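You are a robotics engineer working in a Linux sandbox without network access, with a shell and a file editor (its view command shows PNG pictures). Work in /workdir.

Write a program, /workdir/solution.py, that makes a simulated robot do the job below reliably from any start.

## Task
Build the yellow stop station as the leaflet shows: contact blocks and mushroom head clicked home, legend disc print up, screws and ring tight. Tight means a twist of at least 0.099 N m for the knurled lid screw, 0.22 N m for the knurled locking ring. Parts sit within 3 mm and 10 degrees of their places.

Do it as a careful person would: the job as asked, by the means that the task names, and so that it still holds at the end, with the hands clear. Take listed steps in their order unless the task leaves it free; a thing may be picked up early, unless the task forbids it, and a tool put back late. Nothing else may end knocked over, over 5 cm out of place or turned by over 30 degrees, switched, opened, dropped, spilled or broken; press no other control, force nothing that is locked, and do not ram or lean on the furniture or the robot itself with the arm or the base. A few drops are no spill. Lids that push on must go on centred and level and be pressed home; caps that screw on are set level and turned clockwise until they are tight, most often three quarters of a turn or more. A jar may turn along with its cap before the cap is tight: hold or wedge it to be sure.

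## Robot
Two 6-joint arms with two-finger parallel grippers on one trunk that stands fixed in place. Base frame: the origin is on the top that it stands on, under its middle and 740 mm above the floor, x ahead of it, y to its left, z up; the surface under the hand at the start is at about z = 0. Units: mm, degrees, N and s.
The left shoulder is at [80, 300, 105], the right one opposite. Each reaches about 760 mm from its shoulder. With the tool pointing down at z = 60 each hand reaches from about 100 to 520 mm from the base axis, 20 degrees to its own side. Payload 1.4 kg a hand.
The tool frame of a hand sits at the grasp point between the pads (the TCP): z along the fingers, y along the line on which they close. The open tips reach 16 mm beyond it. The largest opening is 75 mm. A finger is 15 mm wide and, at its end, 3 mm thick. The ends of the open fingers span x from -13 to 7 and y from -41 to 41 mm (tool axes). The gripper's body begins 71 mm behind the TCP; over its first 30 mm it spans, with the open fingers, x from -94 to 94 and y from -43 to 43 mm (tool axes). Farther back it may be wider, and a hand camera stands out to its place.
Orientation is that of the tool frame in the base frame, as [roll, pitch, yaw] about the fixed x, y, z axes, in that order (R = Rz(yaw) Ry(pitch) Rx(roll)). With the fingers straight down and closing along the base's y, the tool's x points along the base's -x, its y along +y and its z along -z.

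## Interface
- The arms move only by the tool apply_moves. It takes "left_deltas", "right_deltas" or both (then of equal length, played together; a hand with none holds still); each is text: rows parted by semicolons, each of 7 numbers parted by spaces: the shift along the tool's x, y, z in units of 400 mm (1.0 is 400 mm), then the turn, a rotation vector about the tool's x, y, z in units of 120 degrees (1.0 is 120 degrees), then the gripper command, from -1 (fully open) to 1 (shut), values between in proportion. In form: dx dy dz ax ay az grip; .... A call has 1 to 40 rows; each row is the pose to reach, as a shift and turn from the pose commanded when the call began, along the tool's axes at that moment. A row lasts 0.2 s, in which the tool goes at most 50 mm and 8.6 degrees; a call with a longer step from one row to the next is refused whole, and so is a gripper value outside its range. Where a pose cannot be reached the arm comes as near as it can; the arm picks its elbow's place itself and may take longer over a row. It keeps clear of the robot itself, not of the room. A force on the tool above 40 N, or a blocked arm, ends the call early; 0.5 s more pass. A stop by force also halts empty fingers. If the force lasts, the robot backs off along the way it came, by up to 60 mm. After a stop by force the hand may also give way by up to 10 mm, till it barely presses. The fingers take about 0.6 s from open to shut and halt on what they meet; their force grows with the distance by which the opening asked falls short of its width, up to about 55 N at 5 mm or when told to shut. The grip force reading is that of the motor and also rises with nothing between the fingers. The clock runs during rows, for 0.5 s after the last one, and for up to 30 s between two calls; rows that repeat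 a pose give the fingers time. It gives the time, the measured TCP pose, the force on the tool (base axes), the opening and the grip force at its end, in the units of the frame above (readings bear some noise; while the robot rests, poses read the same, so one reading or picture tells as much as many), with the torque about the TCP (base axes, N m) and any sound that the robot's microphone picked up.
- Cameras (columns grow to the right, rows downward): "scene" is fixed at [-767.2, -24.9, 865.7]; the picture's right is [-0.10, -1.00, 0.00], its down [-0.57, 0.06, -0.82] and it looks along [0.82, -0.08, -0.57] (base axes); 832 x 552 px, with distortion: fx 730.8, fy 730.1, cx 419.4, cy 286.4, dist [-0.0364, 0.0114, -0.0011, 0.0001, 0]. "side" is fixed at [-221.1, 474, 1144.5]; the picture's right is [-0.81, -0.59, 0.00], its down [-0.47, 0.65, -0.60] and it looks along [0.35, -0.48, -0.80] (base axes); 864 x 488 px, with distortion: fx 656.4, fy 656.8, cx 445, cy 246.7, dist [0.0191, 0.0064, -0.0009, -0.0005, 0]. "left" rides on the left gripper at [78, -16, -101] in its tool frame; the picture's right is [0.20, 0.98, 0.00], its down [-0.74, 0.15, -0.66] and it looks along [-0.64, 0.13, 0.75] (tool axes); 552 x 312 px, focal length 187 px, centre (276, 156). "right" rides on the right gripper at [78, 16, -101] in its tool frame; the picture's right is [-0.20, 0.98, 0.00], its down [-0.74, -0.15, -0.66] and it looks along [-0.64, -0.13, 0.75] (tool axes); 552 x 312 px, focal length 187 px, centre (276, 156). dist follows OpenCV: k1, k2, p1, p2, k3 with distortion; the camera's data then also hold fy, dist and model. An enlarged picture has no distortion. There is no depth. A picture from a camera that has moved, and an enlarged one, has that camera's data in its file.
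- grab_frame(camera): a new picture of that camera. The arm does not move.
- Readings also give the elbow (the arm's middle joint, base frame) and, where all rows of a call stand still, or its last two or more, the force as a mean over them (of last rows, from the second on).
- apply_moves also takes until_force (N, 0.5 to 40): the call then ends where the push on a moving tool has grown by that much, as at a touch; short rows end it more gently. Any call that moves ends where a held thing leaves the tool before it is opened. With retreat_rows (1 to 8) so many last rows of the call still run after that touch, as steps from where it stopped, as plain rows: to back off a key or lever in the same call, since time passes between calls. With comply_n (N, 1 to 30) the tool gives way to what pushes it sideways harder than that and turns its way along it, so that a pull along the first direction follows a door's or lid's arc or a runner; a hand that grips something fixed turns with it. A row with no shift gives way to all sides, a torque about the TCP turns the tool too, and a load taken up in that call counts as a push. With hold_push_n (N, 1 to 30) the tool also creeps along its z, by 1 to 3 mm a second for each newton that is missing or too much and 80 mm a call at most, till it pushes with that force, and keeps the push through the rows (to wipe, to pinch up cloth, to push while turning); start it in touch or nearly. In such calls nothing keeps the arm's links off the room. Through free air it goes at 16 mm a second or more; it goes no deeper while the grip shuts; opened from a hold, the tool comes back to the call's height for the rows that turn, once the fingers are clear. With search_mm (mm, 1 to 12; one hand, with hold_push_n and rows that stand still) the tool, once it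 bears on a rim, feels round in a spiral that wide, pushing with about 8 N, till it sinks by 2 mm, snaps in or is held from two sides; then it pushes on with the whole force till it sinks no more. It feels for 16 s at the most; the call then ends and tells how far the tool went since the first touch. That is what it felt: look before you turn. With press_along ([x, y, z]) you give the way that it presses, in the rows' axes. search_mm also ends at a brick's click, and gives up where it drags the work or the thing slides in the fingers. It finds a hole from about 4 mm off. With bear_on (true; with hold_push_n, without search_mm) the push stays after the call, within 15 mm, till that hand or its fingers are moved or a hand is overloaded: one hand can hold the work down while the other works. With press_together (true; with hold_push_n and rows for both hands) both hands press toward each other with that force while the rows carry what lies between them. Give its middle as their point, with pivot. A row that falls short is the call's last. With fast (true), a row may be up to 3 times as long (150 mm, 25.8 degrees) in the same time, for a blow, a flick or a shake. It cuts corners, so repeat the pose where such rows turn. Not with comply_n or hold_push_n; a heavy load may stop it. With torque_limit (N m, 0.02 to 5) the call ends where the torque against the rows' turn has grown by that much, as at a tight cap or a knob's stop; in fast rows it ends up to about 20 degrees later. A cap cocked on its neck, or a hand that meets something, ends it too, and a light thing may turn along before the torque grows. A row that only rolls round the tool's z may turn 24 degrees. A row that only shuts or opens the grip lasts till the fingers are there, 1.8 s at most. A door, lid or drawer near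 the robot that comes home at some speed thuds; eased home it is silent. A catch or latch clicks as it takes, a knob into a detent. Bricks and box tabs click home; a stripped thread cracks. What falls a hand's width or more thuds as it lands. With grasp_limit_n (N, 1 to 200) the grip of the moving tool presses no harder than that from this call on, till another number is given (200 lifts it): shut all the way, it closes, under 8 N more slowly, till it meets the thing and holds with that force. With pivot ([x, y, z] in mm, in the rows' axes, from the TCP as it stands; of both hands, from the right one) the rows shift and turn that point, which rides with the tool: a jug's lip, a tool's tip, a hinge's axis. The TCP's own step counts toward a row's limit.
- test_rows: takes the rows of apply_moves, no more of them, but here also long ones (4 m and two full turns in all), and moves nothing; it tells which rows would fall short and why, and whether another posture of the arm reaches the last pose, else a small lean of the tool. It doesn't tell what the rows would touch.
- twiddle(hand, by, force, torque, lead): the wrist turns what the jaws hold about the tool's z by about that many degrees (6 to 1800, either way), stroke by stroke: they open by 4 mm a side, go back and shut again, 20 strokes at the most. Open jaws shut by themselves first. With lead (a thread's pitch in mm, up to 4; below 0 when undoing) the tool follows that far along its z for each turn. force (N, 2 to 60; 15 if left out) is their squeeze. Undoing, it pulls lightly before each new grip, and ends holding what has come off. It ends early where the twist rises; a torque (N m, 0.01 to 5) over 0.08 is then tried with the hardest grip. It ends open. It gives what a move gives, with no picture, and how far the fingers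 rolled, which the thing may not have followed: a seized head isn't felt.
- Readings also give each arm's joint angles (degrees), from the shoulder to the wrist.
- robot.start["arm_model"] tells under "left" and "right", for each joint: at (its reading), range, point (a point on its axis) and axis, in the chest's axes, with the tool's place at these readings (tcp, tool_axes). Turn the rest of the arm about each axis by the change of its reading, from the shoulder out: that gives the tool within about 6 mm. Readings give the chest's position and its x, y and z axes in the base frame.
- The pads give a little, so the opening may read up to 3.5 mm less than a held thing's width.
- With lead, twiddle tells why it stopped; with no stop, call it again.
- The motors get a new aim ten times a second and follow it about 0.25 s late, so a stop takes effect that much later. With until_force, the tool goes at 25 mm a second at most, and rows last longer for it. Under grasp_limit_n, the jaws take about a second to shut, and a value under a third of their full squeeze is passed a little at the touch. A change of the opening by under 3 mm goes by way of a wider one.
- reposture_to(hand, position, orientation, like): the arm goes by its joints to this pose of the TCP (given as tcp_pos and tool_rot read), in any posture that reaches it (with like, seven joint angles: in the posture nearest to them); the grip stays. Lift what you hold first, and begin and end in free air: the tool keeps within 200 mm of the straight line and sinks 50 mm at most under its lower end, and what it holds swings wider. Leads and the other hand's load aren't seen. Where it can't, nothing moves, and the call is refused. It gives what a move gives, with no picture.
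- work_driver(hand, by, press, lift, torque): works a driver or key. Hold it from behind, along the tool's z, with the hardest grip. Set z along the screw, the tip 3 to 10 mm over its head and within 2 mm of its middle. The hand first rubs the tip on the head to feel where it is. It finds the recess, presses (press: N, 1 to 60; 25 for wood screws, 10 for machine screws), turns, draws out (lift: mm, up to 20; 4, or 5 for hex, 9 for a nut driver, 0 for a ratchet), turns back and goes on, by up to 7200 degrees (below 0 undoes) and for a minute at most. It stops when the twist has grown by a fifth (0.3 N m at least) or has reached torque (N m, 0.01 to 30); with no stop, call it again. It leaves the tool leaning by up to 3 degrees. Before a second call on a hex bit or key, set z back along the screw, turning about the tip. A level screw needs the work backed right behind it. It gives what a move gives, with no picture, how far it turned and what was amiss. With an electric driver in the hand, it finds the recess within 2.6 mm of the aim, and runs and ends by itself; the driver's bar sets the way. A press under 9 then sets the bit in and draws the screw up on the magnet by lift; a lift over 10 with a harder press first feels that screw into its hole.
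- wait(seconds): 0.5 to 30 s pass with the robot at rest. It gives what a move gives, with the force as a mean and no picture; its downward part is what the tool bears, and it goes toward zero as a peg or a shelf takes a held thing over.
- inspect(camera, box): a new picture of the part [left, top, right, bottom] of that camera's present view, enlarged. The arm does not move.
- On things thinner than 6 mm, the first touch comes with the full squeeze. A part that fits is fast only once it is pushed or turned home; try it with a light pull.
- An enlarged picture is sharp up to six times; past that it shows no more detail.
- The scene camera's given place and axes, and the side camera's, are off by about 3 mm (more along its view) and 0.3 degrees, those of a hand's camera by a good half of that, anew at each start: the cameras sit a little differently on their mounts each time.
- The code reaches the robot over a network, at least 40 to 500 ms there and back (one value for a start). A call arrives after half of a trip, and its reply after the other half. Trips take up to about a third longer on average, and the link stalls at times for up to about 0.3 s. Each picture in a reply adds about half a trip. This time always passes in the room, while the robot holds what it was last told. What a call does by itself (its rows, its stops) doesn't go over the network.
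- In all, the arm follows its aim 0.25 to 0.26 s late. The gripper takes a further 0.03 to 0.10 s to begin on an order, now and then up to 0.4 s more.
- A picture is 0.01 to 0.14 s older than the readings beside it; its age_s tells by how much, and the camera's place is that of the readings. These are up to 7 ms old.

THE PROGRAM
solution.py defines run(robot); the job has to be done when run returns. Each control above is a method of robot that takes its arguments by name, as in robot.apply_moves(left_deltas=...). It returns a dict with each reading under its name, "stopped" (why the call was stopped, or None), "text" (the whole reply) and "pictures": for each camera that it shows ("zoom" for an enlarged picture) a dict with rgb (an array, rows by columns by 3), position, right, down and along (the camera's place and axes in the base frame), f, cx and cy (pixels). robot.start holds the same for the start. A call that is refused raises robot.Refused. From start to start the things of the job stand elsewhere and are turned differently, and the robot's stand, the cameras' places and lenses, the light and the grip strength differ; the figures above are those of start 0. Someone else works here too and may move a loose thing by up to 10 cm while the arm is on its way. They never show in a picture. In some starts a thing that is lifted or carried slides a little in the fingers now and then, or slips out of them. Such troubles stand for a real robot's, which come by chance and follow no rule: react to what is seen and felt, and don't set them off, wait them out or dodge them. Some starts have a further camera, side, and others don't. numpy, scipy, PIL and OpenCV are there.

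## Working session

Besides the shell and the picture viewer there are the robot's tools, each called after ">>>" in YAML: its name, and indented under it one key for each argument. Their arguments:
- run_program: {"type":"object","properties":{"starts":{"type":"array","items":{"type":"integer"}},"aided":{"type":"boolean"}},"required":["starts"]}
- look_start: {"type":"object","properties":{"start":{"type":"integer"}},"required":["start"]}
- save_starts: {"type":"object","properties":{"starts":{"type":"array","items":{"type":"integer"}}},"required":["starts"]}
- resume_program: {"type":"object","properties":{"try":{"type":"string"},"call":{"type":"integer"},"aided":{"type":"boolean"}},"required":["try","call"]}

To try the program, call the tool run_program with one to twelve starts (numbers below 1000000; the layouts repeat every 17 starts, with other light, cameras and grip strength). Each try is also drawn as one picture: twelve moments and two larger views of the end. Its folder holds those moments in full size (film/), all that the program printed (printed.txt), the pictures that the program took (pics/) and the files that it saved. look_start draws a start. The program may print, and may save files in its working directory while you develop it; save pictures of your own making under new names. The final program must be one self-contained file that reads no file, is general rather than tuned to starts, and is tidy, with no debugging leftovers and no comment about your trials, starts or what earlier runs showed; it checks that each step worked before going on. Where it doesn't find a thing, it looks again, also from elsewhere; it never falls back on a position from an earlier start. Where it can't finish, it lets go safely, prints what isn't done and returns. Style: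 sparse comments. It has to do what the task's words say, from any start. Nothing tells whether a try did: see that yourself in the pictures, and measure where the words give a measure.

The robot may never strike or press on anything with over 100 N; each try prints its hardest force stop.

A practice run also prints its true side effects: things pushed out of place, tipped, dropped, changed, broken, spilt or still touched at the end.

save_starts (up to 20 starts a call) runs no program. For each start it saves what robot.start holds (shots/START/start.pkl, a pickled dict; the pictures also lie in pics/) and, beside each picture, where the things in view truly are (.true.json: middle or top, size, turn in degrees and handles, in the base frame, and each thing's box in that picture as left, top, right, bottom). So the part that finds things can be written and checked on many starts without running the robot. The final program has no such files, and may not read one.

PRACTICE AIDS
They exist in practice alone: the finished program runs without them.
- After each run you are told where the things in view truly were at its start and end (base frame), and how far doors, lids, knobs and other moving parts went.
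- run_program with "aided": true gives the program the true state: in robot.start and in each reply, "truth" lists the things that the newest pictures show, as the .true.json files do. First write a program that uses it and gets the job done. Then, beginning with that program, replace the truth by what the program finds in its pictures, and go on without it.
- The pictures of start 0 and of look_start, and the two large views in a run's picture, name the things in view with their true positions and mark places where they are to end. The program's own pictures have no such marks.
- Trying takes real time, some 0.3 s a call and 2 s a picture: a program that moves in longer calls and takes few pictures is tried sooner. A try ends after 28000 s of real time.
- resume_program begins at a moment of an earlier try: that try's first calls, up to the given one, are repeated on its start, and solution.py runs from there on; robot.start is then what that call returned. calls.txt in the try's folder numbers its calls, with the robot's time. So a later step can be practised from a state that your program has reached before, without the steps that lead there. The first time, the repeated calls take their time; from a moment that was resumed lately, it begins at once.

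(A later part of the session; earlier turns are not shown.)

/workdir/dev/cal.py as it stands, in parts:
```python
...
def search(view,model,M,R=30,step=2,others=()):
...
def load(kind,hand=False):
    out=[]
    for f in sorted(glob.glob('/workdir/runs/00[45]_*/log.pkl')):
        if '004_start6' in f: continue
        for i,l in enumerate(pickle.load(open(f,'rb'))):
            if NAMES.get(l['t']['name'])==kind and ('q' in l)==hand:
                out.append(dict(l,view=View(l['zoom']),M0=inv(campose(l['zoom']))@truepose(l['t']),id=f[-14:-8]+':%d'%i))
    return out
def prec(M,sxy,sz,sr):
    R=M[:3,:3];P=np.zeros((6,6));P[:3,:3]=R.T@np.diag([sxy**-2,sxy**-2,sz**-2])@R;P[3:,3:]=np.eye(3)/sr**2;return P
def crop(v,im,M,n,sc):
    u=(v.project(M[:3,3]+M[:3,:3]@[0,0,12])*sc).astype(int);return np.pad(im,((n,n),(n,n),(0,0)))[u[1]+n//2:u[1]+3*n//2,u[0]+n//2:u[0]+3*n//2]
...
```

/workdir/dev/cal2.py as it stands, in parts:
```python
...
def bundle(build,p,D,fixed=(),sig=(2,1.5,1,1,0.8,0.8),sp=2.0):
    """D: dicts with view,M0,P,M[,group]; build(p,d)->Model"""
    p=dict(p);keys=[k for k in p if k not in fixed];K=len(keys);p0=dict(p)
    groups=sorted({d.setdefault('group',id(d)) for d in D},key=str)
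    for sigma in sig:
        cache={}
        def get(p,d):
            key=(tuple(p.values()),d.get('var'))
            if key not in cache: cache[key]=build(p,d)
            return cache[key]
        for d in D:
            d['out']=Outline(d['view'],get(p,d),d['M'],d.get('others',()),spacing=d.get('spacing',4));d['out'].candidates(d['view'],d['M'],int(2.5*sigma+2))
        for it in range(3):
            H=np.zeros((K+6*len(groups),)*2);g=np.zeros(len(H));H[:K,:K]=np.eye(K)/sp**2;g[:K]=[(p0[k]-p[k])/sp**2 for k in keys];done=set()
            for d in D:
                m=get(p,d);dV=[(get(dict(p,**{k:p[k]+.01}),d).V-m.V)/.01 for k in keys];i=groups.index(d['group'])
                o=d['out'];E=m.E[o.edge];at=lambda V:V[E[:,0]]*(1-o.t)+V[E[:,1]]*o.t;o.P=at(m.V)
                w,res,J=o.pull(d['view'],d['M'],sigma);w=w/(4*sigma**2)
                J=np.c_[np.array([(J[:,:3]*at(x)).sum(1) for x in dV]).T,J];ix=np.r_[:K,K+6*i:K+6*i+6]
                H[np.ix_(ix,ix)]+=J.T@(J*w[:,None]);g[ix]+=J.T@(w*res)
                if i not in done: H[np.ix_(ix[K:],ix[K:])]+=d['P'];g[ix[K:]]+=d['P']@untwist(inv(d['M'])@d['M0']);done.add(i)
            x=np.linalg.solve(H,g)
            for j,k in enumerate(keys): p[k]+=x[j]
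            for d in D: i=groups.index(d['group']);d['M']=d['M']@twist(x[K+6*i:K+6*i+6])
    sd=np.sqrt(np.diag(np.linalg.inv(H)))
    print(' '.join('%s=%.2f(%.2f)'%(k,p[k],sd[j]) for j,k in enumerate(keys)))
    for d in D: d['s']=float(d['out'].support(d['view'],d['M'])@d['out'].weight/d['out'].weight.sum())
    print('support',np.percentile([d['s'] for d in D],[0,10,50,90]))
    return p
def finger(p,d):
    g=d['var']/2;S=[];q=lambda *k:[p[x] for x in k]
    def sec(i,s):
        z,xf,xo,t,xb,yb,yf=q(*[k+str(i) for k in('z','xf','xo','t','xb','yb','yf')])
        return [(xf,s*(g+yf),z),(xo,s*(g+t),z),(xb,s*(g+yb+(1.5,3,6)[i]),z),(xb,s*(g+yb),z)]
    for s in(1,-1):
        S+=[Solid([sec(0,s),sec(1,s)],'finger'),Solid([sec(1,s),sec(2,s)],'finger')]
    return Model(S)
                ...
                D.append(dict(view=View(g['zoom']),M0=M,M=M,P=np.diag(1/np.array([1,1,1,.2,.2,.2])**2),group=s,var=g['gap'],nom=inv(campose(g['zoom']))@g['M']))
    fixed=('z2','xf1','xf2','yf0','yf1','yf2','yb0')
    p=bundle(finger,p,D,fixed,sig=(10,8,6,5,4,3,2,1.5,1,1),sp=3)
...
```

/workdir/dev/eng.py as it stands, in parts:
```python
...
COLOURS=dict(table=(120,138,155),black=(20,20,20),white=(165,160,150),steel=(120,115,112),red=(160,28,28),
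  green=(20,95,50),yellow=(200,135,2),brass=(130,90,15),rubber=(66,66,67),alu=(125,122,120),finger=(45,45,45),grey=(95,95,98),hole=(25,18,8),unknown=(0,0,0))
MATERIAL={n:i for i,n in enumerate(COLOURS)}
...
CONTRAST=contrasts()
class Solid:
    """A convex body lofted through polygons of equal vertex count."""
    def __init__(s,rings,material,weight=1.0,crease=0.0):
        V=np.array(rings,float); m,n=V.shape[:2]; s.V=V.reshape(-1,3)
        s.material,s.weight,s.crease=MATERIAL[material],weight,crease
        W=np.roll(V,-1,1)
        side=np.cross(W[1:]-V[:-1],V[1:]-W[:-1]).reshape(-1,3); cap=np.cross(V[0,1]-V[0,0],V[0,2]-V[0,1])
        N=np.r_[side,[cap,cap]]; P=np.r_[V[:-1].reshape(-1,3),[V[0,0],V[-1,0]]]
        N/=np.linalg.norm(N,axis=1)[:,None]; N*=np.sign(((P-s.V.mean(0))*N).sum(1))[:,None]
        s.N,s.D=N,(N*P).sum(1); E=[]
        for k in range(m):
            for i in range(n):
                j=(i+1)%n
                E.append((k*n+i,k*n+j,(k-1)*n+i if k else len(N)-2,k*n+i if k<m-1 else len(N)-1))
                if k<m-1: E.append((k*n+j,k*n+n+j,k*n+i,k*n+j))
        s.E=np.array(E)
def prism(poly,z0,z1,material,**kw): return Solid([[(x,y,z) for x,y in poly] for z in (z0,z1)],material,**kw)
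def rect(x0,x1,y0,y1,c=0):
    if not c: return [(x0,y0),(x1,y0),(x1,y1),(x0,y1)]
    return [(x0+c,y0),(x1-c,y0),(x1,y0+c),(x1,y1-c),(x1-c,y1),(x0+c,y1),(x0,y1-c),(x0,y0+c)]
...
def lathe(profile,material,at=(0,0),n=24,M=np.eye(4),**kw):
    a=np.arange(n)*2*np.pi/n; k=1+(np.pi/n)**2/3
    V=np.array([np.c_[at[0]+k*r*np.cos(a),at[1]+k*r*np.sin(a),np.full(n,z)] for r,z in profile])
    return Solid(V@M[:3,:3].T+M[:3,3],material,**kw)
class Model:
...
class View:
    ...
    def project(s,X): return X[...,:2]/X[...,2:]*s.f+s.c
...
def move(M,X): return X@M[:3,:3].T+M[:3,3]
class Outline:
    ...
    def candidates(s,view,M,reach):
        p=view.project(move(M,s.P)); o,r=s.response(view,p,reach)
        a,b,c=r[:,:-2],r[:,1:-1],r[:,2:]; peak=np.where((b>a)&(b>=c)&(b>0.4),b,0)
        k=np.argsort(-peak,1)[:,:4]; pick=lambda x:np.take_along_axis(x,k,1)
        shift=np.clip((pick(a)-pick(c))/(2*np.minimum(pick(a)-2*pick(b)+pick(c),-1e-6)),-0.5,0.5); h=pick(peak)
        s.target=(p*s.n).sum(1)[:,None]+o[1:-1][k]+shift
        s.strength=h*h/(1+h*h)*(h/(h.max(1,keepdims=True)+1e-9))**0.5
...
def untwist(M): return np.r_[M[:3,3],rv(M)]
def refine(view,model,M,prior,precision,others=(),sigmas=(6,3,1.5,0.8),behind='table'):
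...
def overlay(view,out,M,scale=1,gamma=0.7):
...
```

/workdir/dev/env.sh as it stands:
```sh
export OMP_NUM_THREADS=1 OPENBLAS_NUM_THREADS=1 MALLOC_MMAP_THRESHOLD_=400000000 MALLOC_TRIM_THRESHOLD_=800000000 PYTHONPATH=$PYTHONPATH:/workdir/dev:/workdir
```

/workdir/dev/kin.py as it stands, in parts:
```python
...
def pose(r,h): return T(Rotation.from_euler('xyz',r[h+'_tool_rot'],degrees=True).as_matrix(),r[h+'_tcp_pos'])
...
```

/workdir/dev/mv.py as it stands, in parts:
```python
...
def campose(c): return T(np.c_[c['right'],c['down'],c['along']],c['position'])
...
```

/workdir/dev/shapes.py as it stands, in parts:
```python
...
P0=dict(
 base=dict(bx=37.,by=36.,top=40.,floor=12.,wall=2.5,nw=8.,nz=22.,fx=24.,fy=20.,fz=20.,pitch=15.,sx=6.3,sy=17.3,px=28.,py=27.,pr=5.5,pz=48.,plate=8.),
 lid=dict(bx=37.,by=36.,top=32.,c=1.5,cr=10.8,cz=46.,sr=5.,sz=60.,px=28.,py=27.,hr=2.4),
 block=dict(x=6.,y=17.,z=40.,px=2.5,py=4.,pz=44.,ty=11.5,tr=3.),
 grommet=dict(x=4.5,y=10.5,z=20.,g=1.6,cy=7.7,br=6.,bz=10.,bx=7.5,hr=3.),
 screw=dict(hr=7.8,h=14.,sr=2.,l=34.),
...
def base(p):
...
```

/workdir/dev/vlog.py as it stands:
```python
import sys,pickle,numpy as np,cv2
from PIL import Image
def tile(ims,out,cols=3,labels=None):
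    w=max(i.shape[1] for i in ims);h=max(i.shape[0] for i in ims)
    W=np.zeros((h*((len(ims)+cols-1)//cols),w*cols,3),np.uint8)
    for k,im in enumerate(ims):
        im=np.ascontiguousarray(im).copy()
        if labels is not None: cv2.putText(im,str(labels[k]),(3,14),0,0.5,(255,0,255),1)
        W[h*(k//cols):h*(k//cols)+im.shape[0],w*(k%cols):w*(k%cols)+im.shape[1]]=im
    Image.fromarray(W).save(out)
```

View /tmp/a.png

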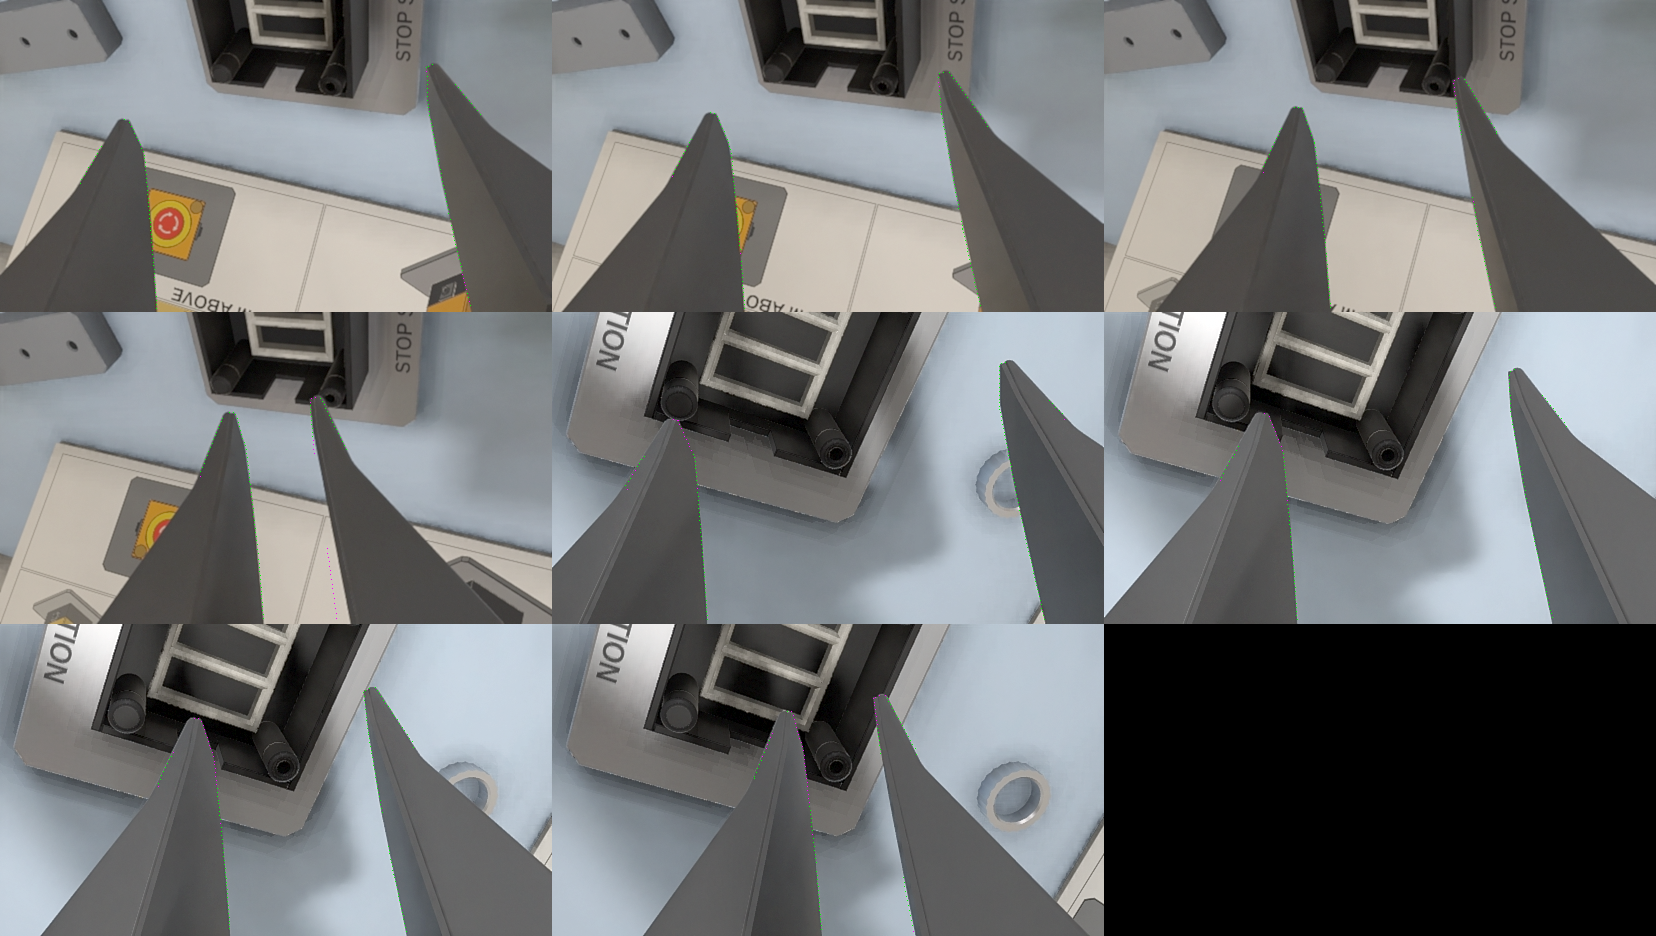

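```bash
cd /workdir; . dev/env.sh; python3 - <<'EOF'
import re
s=open('dev/eng.py').read()
a=s.index('class Solid');b=s.index('def prism')
s=s[:a]+'''from scipy.spatial import ConvexHull
class Solid:
    """The convex hull of some points, with its faces (N, D) and edges (two vertices, two faces)."""
    def __init__(s,points,material,weight=1.0,crease=0.0):
        s.V=np.array(points,float).reshape(-1,3); s.material,s.weight,s.crease=MATERIAL[material],weight,crease
        hull=ConvexHull(s.V); planes,face=np.unique(hull.equations.round(5)+0.0,axis=0,return_inverse=True); face=face.ravel()
        s.N,s.D=planes[:,:3],-planes[:,3]; tri=hull.simplices
        E=np.concatenate([np.c_[tri[:,k-1],tri[:,k-2],face,face[hull.neighbors[:,k]]] for k in range(3)])
        s.E=E[E[:,2]<E[:,3]]
'''+s[b:]
s=s.replace("hole=(25,18,8),","hole=(25,18,8),shade=(70,68,64),")
open('dev/eng.py','w').write(s)
s=open('dev/cal2.py').read()
s=s.replace("fixed=('z2','xf1','xf2','yf0','yf1','yf2','yb0')","fixed=('z2','xf1','xf2','yf0','yb0');p.update(z0=12,t0=2.5,xb0=-6,yb1=.4,yb2=4,yf2=3,t2=29)")
open('dev/cal2.py','w').write(s)
EOF
python3 dev/cal2.py
```

```text
z0=11.49(0.54) xf0=7.25(0.77) xo0=5.59(0.68) t0=2.70(0.23) xb0=-5.89(0.71) z1=-5.47(0.57) xo1=4.32(0.64) t1=6.47(0.16) xb1=-20.74(0.74) yb1=0.16(0.07) yf1=0.31(0.12) xo2=6.82(0.87) t2=29.98(0.36) xb2=-70.38(1.98) yb2=4.18(0.33) yf2=3.80(0.19)
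support [0.36 0.43 0.55 0.62]
[-2.48  0.4   5.41 -0.03  0.1  -0.06]
[ 4.92  3.52 -1.06 -0.21 -0.03  0.22]
```

View /tmp/a.png

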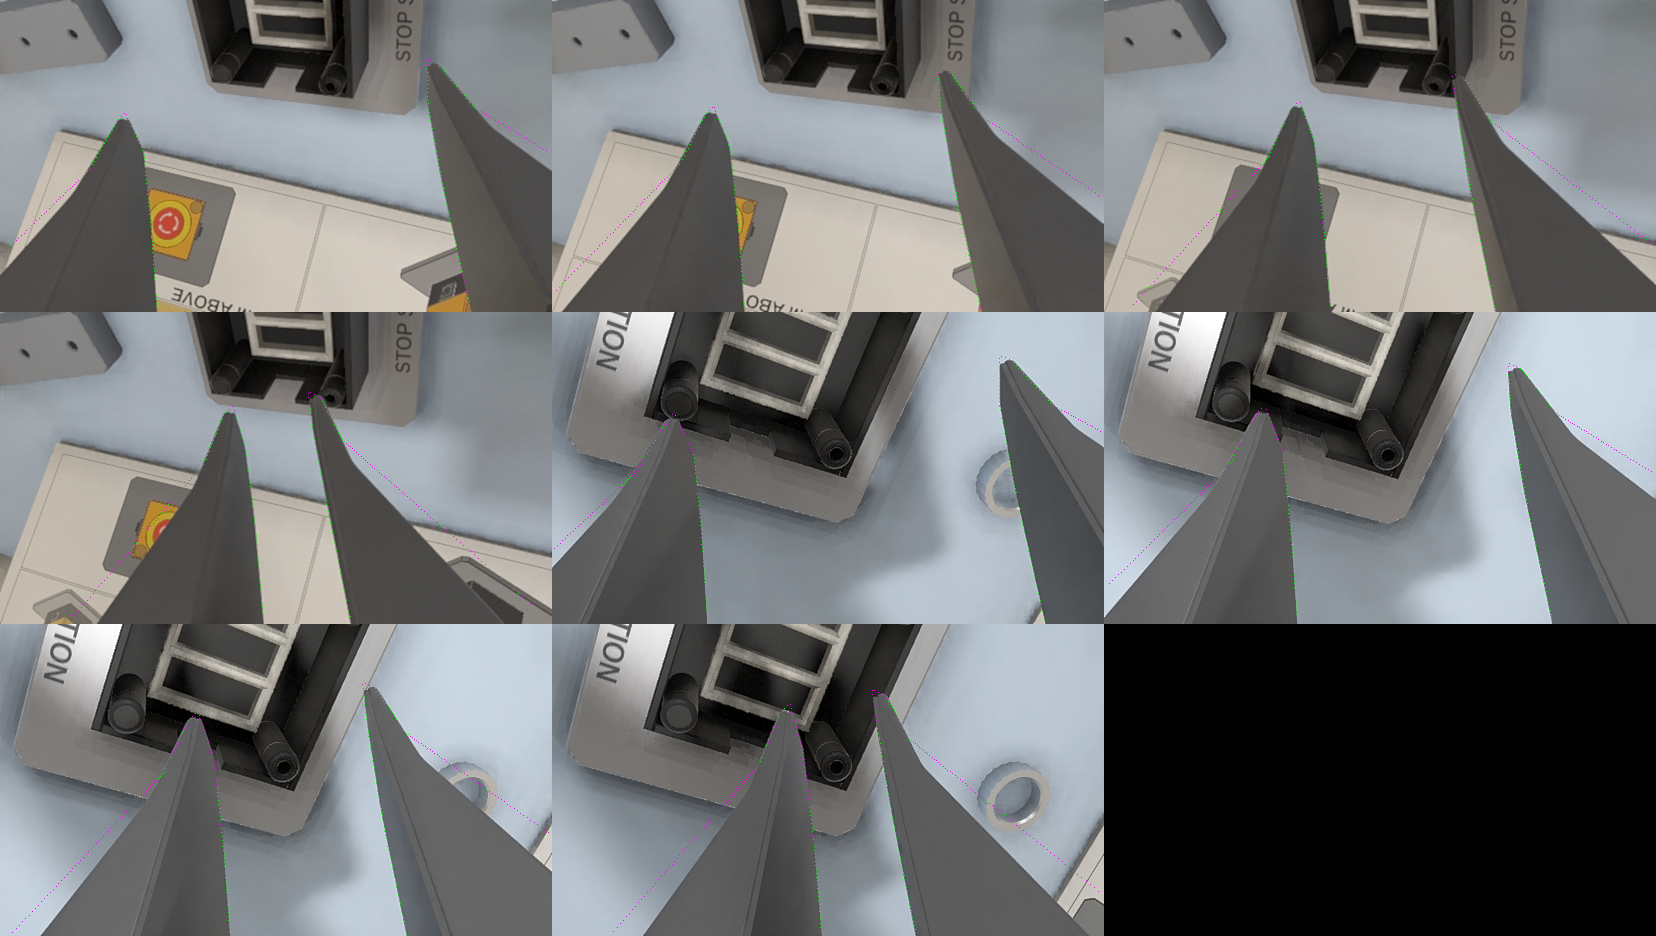

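```bash
cd /workdir; . dev/env.sh; python3 - <<'EOF'
s=open('dev/cal2.py').read()
a=s.index("    fixed=('z2'")
s=s[:a]+'''    p.update(z0=12,t0=2.5,xb0=-6,yb1=.3,yb2=4,yf2=3.8,t2=21,xf0=5.8,xo0=5.5,t1=7,z1=-11,xb1=-25,yf1=.3)
    fixed=('z2','xf1','xf2','yf0','yb0')
    p=bundle(finger,p,D,fixed,sig=(6,5,4,3,2,1.5,1,1),sp=2)
    n=len(D);R=np.array([-.64,0,.75]);C=1.7**2*np.eye(3)+4**2*np.outer(R,R);P=np.eye(6)/.2**2;P[:3,:3]=np.linalg.inv(C)
    for d in D: d['M0']=d['nom'];d['P']=P
    for s in range(17):
        st=pickle.load(open(f'shots/{s}/start.pkl','rb'))
        for h in('left','right'):
            c=st['pictures'][h];M0=inv(campose(c))@pose(st,h);v=View(c);d=dict(view=v,M0=M0,nom=M0,P=P,var=75.0,group=(s,h))
            d['M'],d['s'],_,_=refine(v,finger(p,d),M0,M0,P,sigmas=(5,4,3,2,1,1))
            if d['s']>0.6: D.append(d)
    print(len(D)-n)
    p=bundle(finger,p,D,('z2','yf0','yb0'),sig=(1.5,1,1,0.8),sp=2)
    X=np.array([untwist(inv(d['nom'])@d['M']) for d in D]);print(X[0],X[4],X[n:].mean(0),X[n:].std(0),(X[n:,:3]@R).std(),abs(X[n:,:3]@R).max())
    tile([overlay(d['view'],d['out'],d['M'],1) for d in D[:n:2]+D[n:n+2]],'/tmp/a.png',3)
    pickle.dump(p,open('/tmp/finger.pkl','wb'))
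'''
open('dev/cal2.py','w').write(s)
EOF
python3 dev/cal2.py
```

```text
z0=12.23(0.65) xf0=5.92(0.61) xo0=6.10(0.57) t0=2.78(0.13) xb0=-6.09(0.61) z1=-13.36(0.66) xo1=5.92(0.55) t1=7.31(0.10) xb1=-27.84(0.65) yb1=0.59(0.06) yf1=0.74(0.11) xo2=6.41(0.62) t2=24.17(0.35) xb2=-74.14(1.89) yb2=5.37(0.47) yf2=3.60(0.22)
support [0.74 0.8  0.89 0.93]
29
z0=12.66(1.41) xf0=5.42(1.93) xo0=3.38(1.11) t0=1.19(1.03) xb0=-5.73(1.28) z1=-12.03(1.46) xf1=5.88(1.85) xo1=6.03(1.71) t1=6.98(1.13) xb1=-28.46(1.62) yb1=-0.03(0.61) yf1=-0.62(1.84) xf2=8.15(1.87) xo2=6.96(1.09) t2=24.98(1.19) xb2=-73.99(1.76) yb2=5.37(2.00) yf2=5.35(1.84)
support [0.   0.   0.02 0.03]
[-1.86  0.19  0.55 -0.02  0.01  0.01] [ 2.45  3.21 -0.35  0.01 -0.01 -0.  ] [-0.33 -0.2   0.43 -0.   -0.    0.  ] [1.39 0.87 1.02 0.01 0.01 0.01] 1.573823696733731 4.902980813471041
```

View /tmp/a.png

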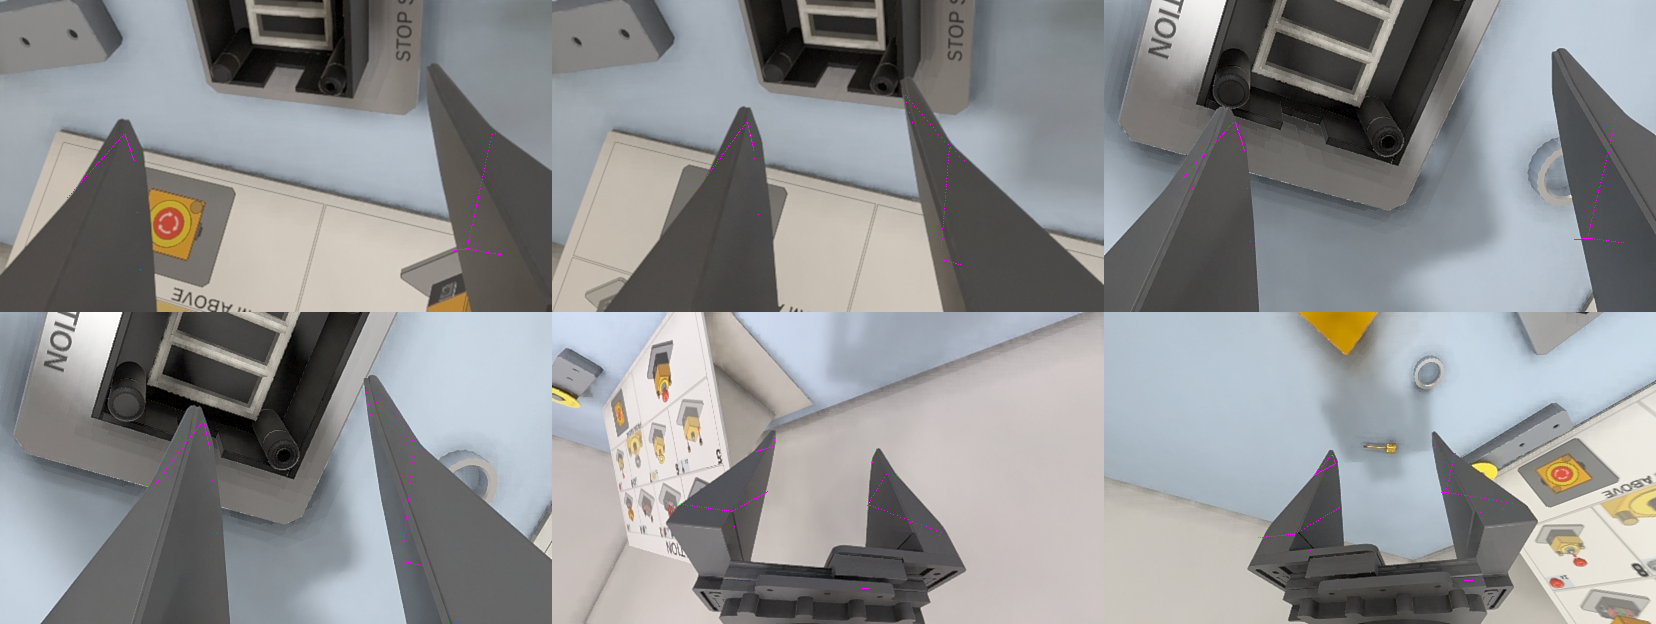

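```bash
cd /workdir; . dev/env.sh; python3 - <<'EOF'
s=open('dev/cal2.py').read()
s=s.replace("d['out'].candidates(d['view'],d['M'],int(2.5*sigma+2))","d['out'].candidates(d['view'],d['M'],int(2.5*sigma+2));d['E']=get(p,d).E[d['out'].edge]").replace("E=m.E[o.edge]","E=d['E']")
s=s.replace("p=bundle(finger,p,D,('z2','yf0','yb0')","p=bundle(finger,p,D,('z2','yf0','yb0','xf1','xf2')")
open('dev/cal2.py','w').write(s)
EOF
python3 dev/cal2.py
```

```text
z0=12.28(0.65) xf0=5.89(0.59) xo0=6.11(0.56) t0=2.77(0.12) xb0=-6.13(0.61) z1=-13.58(0.66) xo1=5.95(0.55) t1=7.39(0.11) xb1=-28.03(0.65) yb1=0.61(0.06) yf1=0.67(0.10) xo2=6.49(0.61) t2=24.16(0.35) xb2=-74.04(1.88) yb2=5.26(0.46) yf2=3.80(2.00)
support [0.75 0.8  0.88 0.93]
28
z0=12.77(0.21) xf0=6.82(0.40) xo0=7.02(0.38) t0=2.76(0.09) xb0=-5.19(0.42) z1=-13.11(0.23) xo1=6.90(0.37) t1=7.38(0.08) xb1=-27.14(0.44) yb1=0.65(0.05) yf1=0.64(0.08) xo2=7.21(0.37) t2=24.50(0.14) xb2=-70.03(0.62) yb2=4.42(0.16) yf2=3.80(2.00)
support [0.64 0.65 0.67 0.87]
[-3.99  0.41  4.49  0.2  -0.04 -0.02] [ 3.45  3.5  -2.23 -0.35  0.12  0.18] [-1.15  0.02  2.31  0.01 -0.   -0.  ] [1.89 1.3  1.82 0.07 0.03 0.04] 2.380563089403601 6.7134788485464005
```

```bash
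cd /workdir; . dev/env.sh
cat > dev/cal3.py <<'EOF'
from cal2 import *
def base2(p,d=None):
    globals().update({'_'+k:v for k,v in p.items()});S=[]
    S.append(prism(rect(-70,70,-60,60,6),0,8,'steel',weight=0.0))
    S.append(box(-_bx+1,_bx-1,-_by+1,_by-1,8,_floor,'black',weight=0))
    def bar(x0,x1,y0,y1,cx,cy):
        S.append(box(x0,x1,y0,y1,_floor,_fz,'shade',weight=0.3))
        S.append(Solid([[(x,y,_fz) for x,y in rect(x0,x1,y0,y1)],[(x,y,_ft) for x,y in rect(x0+cx[0],x1-cx[1],y0+cy[0],y1-cy[1])]],'white'))
    for s in (1,-1):
        S.append(box(-_bx,_bx,s*(_by-_wall),s*_by,8,_top,'black'))
        S.append(box(s*(_bx-_wall),s*_bx,-_nw,_nw,8,_nz,'black'))
        bar(-_fx,_fx,s*_sy,s*_fy,(_co,_co),(s*_ci,s*_co))
        bar(s*(17+_sx),s*_fx,-_fy,_fy,(s*_ci,s*_co),(_co,_co))
        bar(s*_sx,s*(17-_sx),-_fy+1,_fy-1,(s*_ci,s*_ci),(1,1))
        for t in (1,-1):
            S.append(box(s*(_bx-_wall),s*_bx,t*_nw,t*(_by-_wall),8,_top,'black'))
            S.append(lathe([(_pr,_floor),(_pr,_pz-_pc),(_pr-_pc,_pz)],'black',(s*_px,t*_py),12))
    return Model(S)
if __name__=='__main__':
    p=dict(bx=37,by=36,top=40.,floor=11,wall=2.5,nw=8.05,nz=22.2,fx=27.3,fy=21.1,fz=16.5,ft=18.,ci=1.3,co=0.3,sx=6.4,sy=17.3,pr=5.3,pz=46.,pc=1.2,px=28,py=27)
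    D=[];fp=pickle.load(open('/tmp/finger.pkl','rb'))
    for run in ('007_start4','007_start9','007_start12'):
        L=pickle.load(open(f'runs/{run}/log.pkl','rb'));F=pickle.load(open(f'runs/{run}/fit.pkl','rb'))
        for l,f in list(zip(L,F))[::3]:
            if f['s']>0.8: D.append(dict(view=View(l['zoom']),M=f['Mc'],M0=f['Mc'],P=prec(f['Mc'],5,5,3),others=[(finger(fp,dict(var=75)),inv(l['M']).dot(campose(l['zoom'])).__class__(0) if 0 else inv(campose(l['zoom']))@l['M'])]))
    for d in load('base'):
        v=d['view'];P=prec(d['M0'],5,4,.4);M,s,_,_=refine(v,base2(p),search(v,base2(p),d['M0']),d['M0'],P)
        if s>.6: D.append(dict(view=v,M=M,M0=d['M0'],P=P))
    print(len(D))
    p=bundle(base2,p,D,('bx',),sig=(1.5,1,1,.8,.8),sp=1)
    tile([crop(d['view'],overlay(d['view'],d['out'],d['M'],2,.5),d['M']@T(p=(0,0,12)),560,2) for d in D[:30:6]+D[-1:]],'/tmp/a.png',3)
    pickle.dump(p,open('/tmp/base.pkl','wb'))
EOF
time python3 dev/cal3.py
```

```text
54
by=35.97(0.02) top=39.98(0.06) floor=11.26(0.07) wall=2.81(0.05) nw=8.28(0.03) nz=22.05(0.08) fx=26.28(0.08) fy=20.25(0.08) fz=16.79(0.05) ft=17.98(0.05) ci=1.32(0.08) co=-0.89(0.08) sx=6.14(0.01) sy=17.19(0.02) pr=5.24(0.06) pz=45.21(0.25) pc=1.03(0.28) px=28.16(0.05) py=27.10(0.06)
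support [0.86 0.9  0.95 0.97]
real	0m19.733s
user	0m15.538s
sys	0m3.956s
```

View /tmp/a.png

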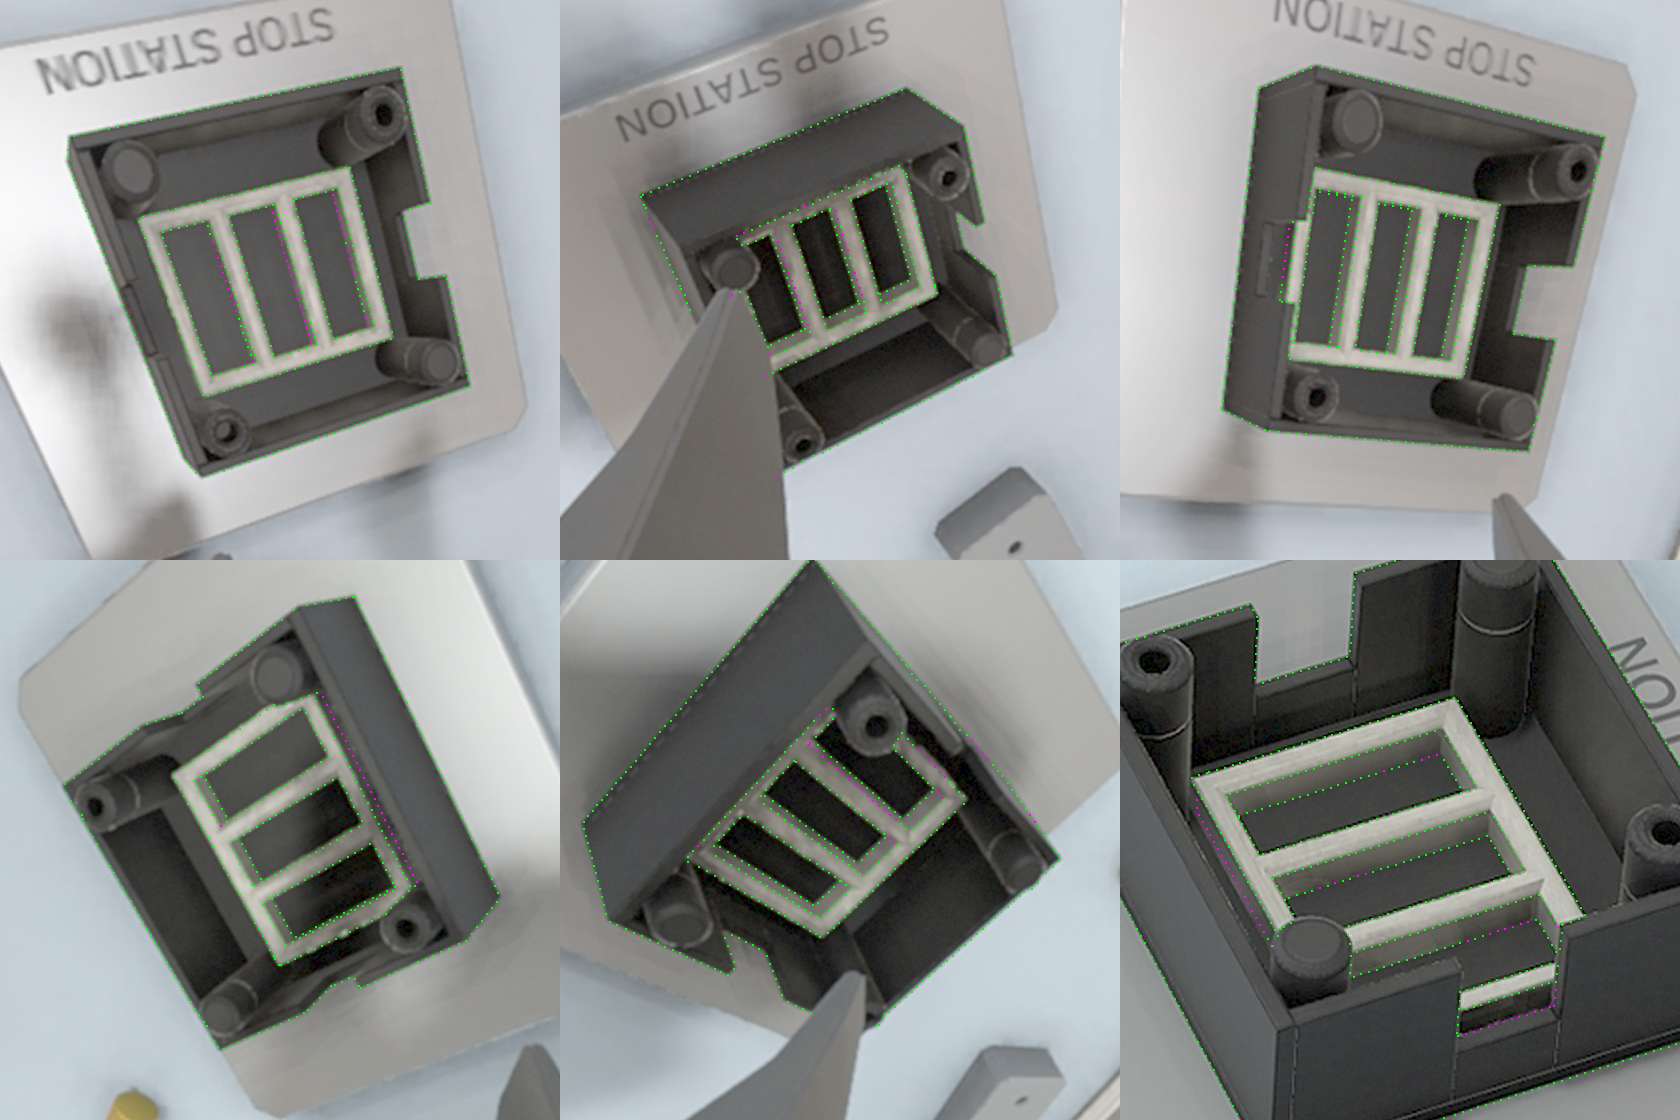

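```bash
cd /workdir; . dev/env.sh
cat > /tmp/t.py <<'EOF'
from cal import *
ims=[]
for k,r in (('grommet',18),('ring',22),('head',26),('screw',32),('block',32)):
  D=load(k,True)[:3]+load(k)[::2][:3]
  for d in D:
    v=d['view'];m=getattr(shapes,k)(P0[k]);M=search(v,m,d['M0'],50) if k not in('block','screw') else d['M0'];u=(v.project(move(M,m.V.mean(0)))).astype(int);n=int(r*v.f/M[2,3])
    im=(255*(v.rgb/255.)**0.7).astype(np.uint8)
    ims.append(cv2.resize(np.pad(im,((300,300),(300,300),(0,0)))[u[1]+300-n:u[1]+300+n,u[0]+300-n:u[0]+300+n],(290,290),interpolation=cv2.INTER_CUBIC))
  while len(ims)%6: ims.append(ims[-1]*0)
tile(ims,'/tmp/a.png',6)
EOF
python3 /tmp/t.py
```

```text
(no output)
```

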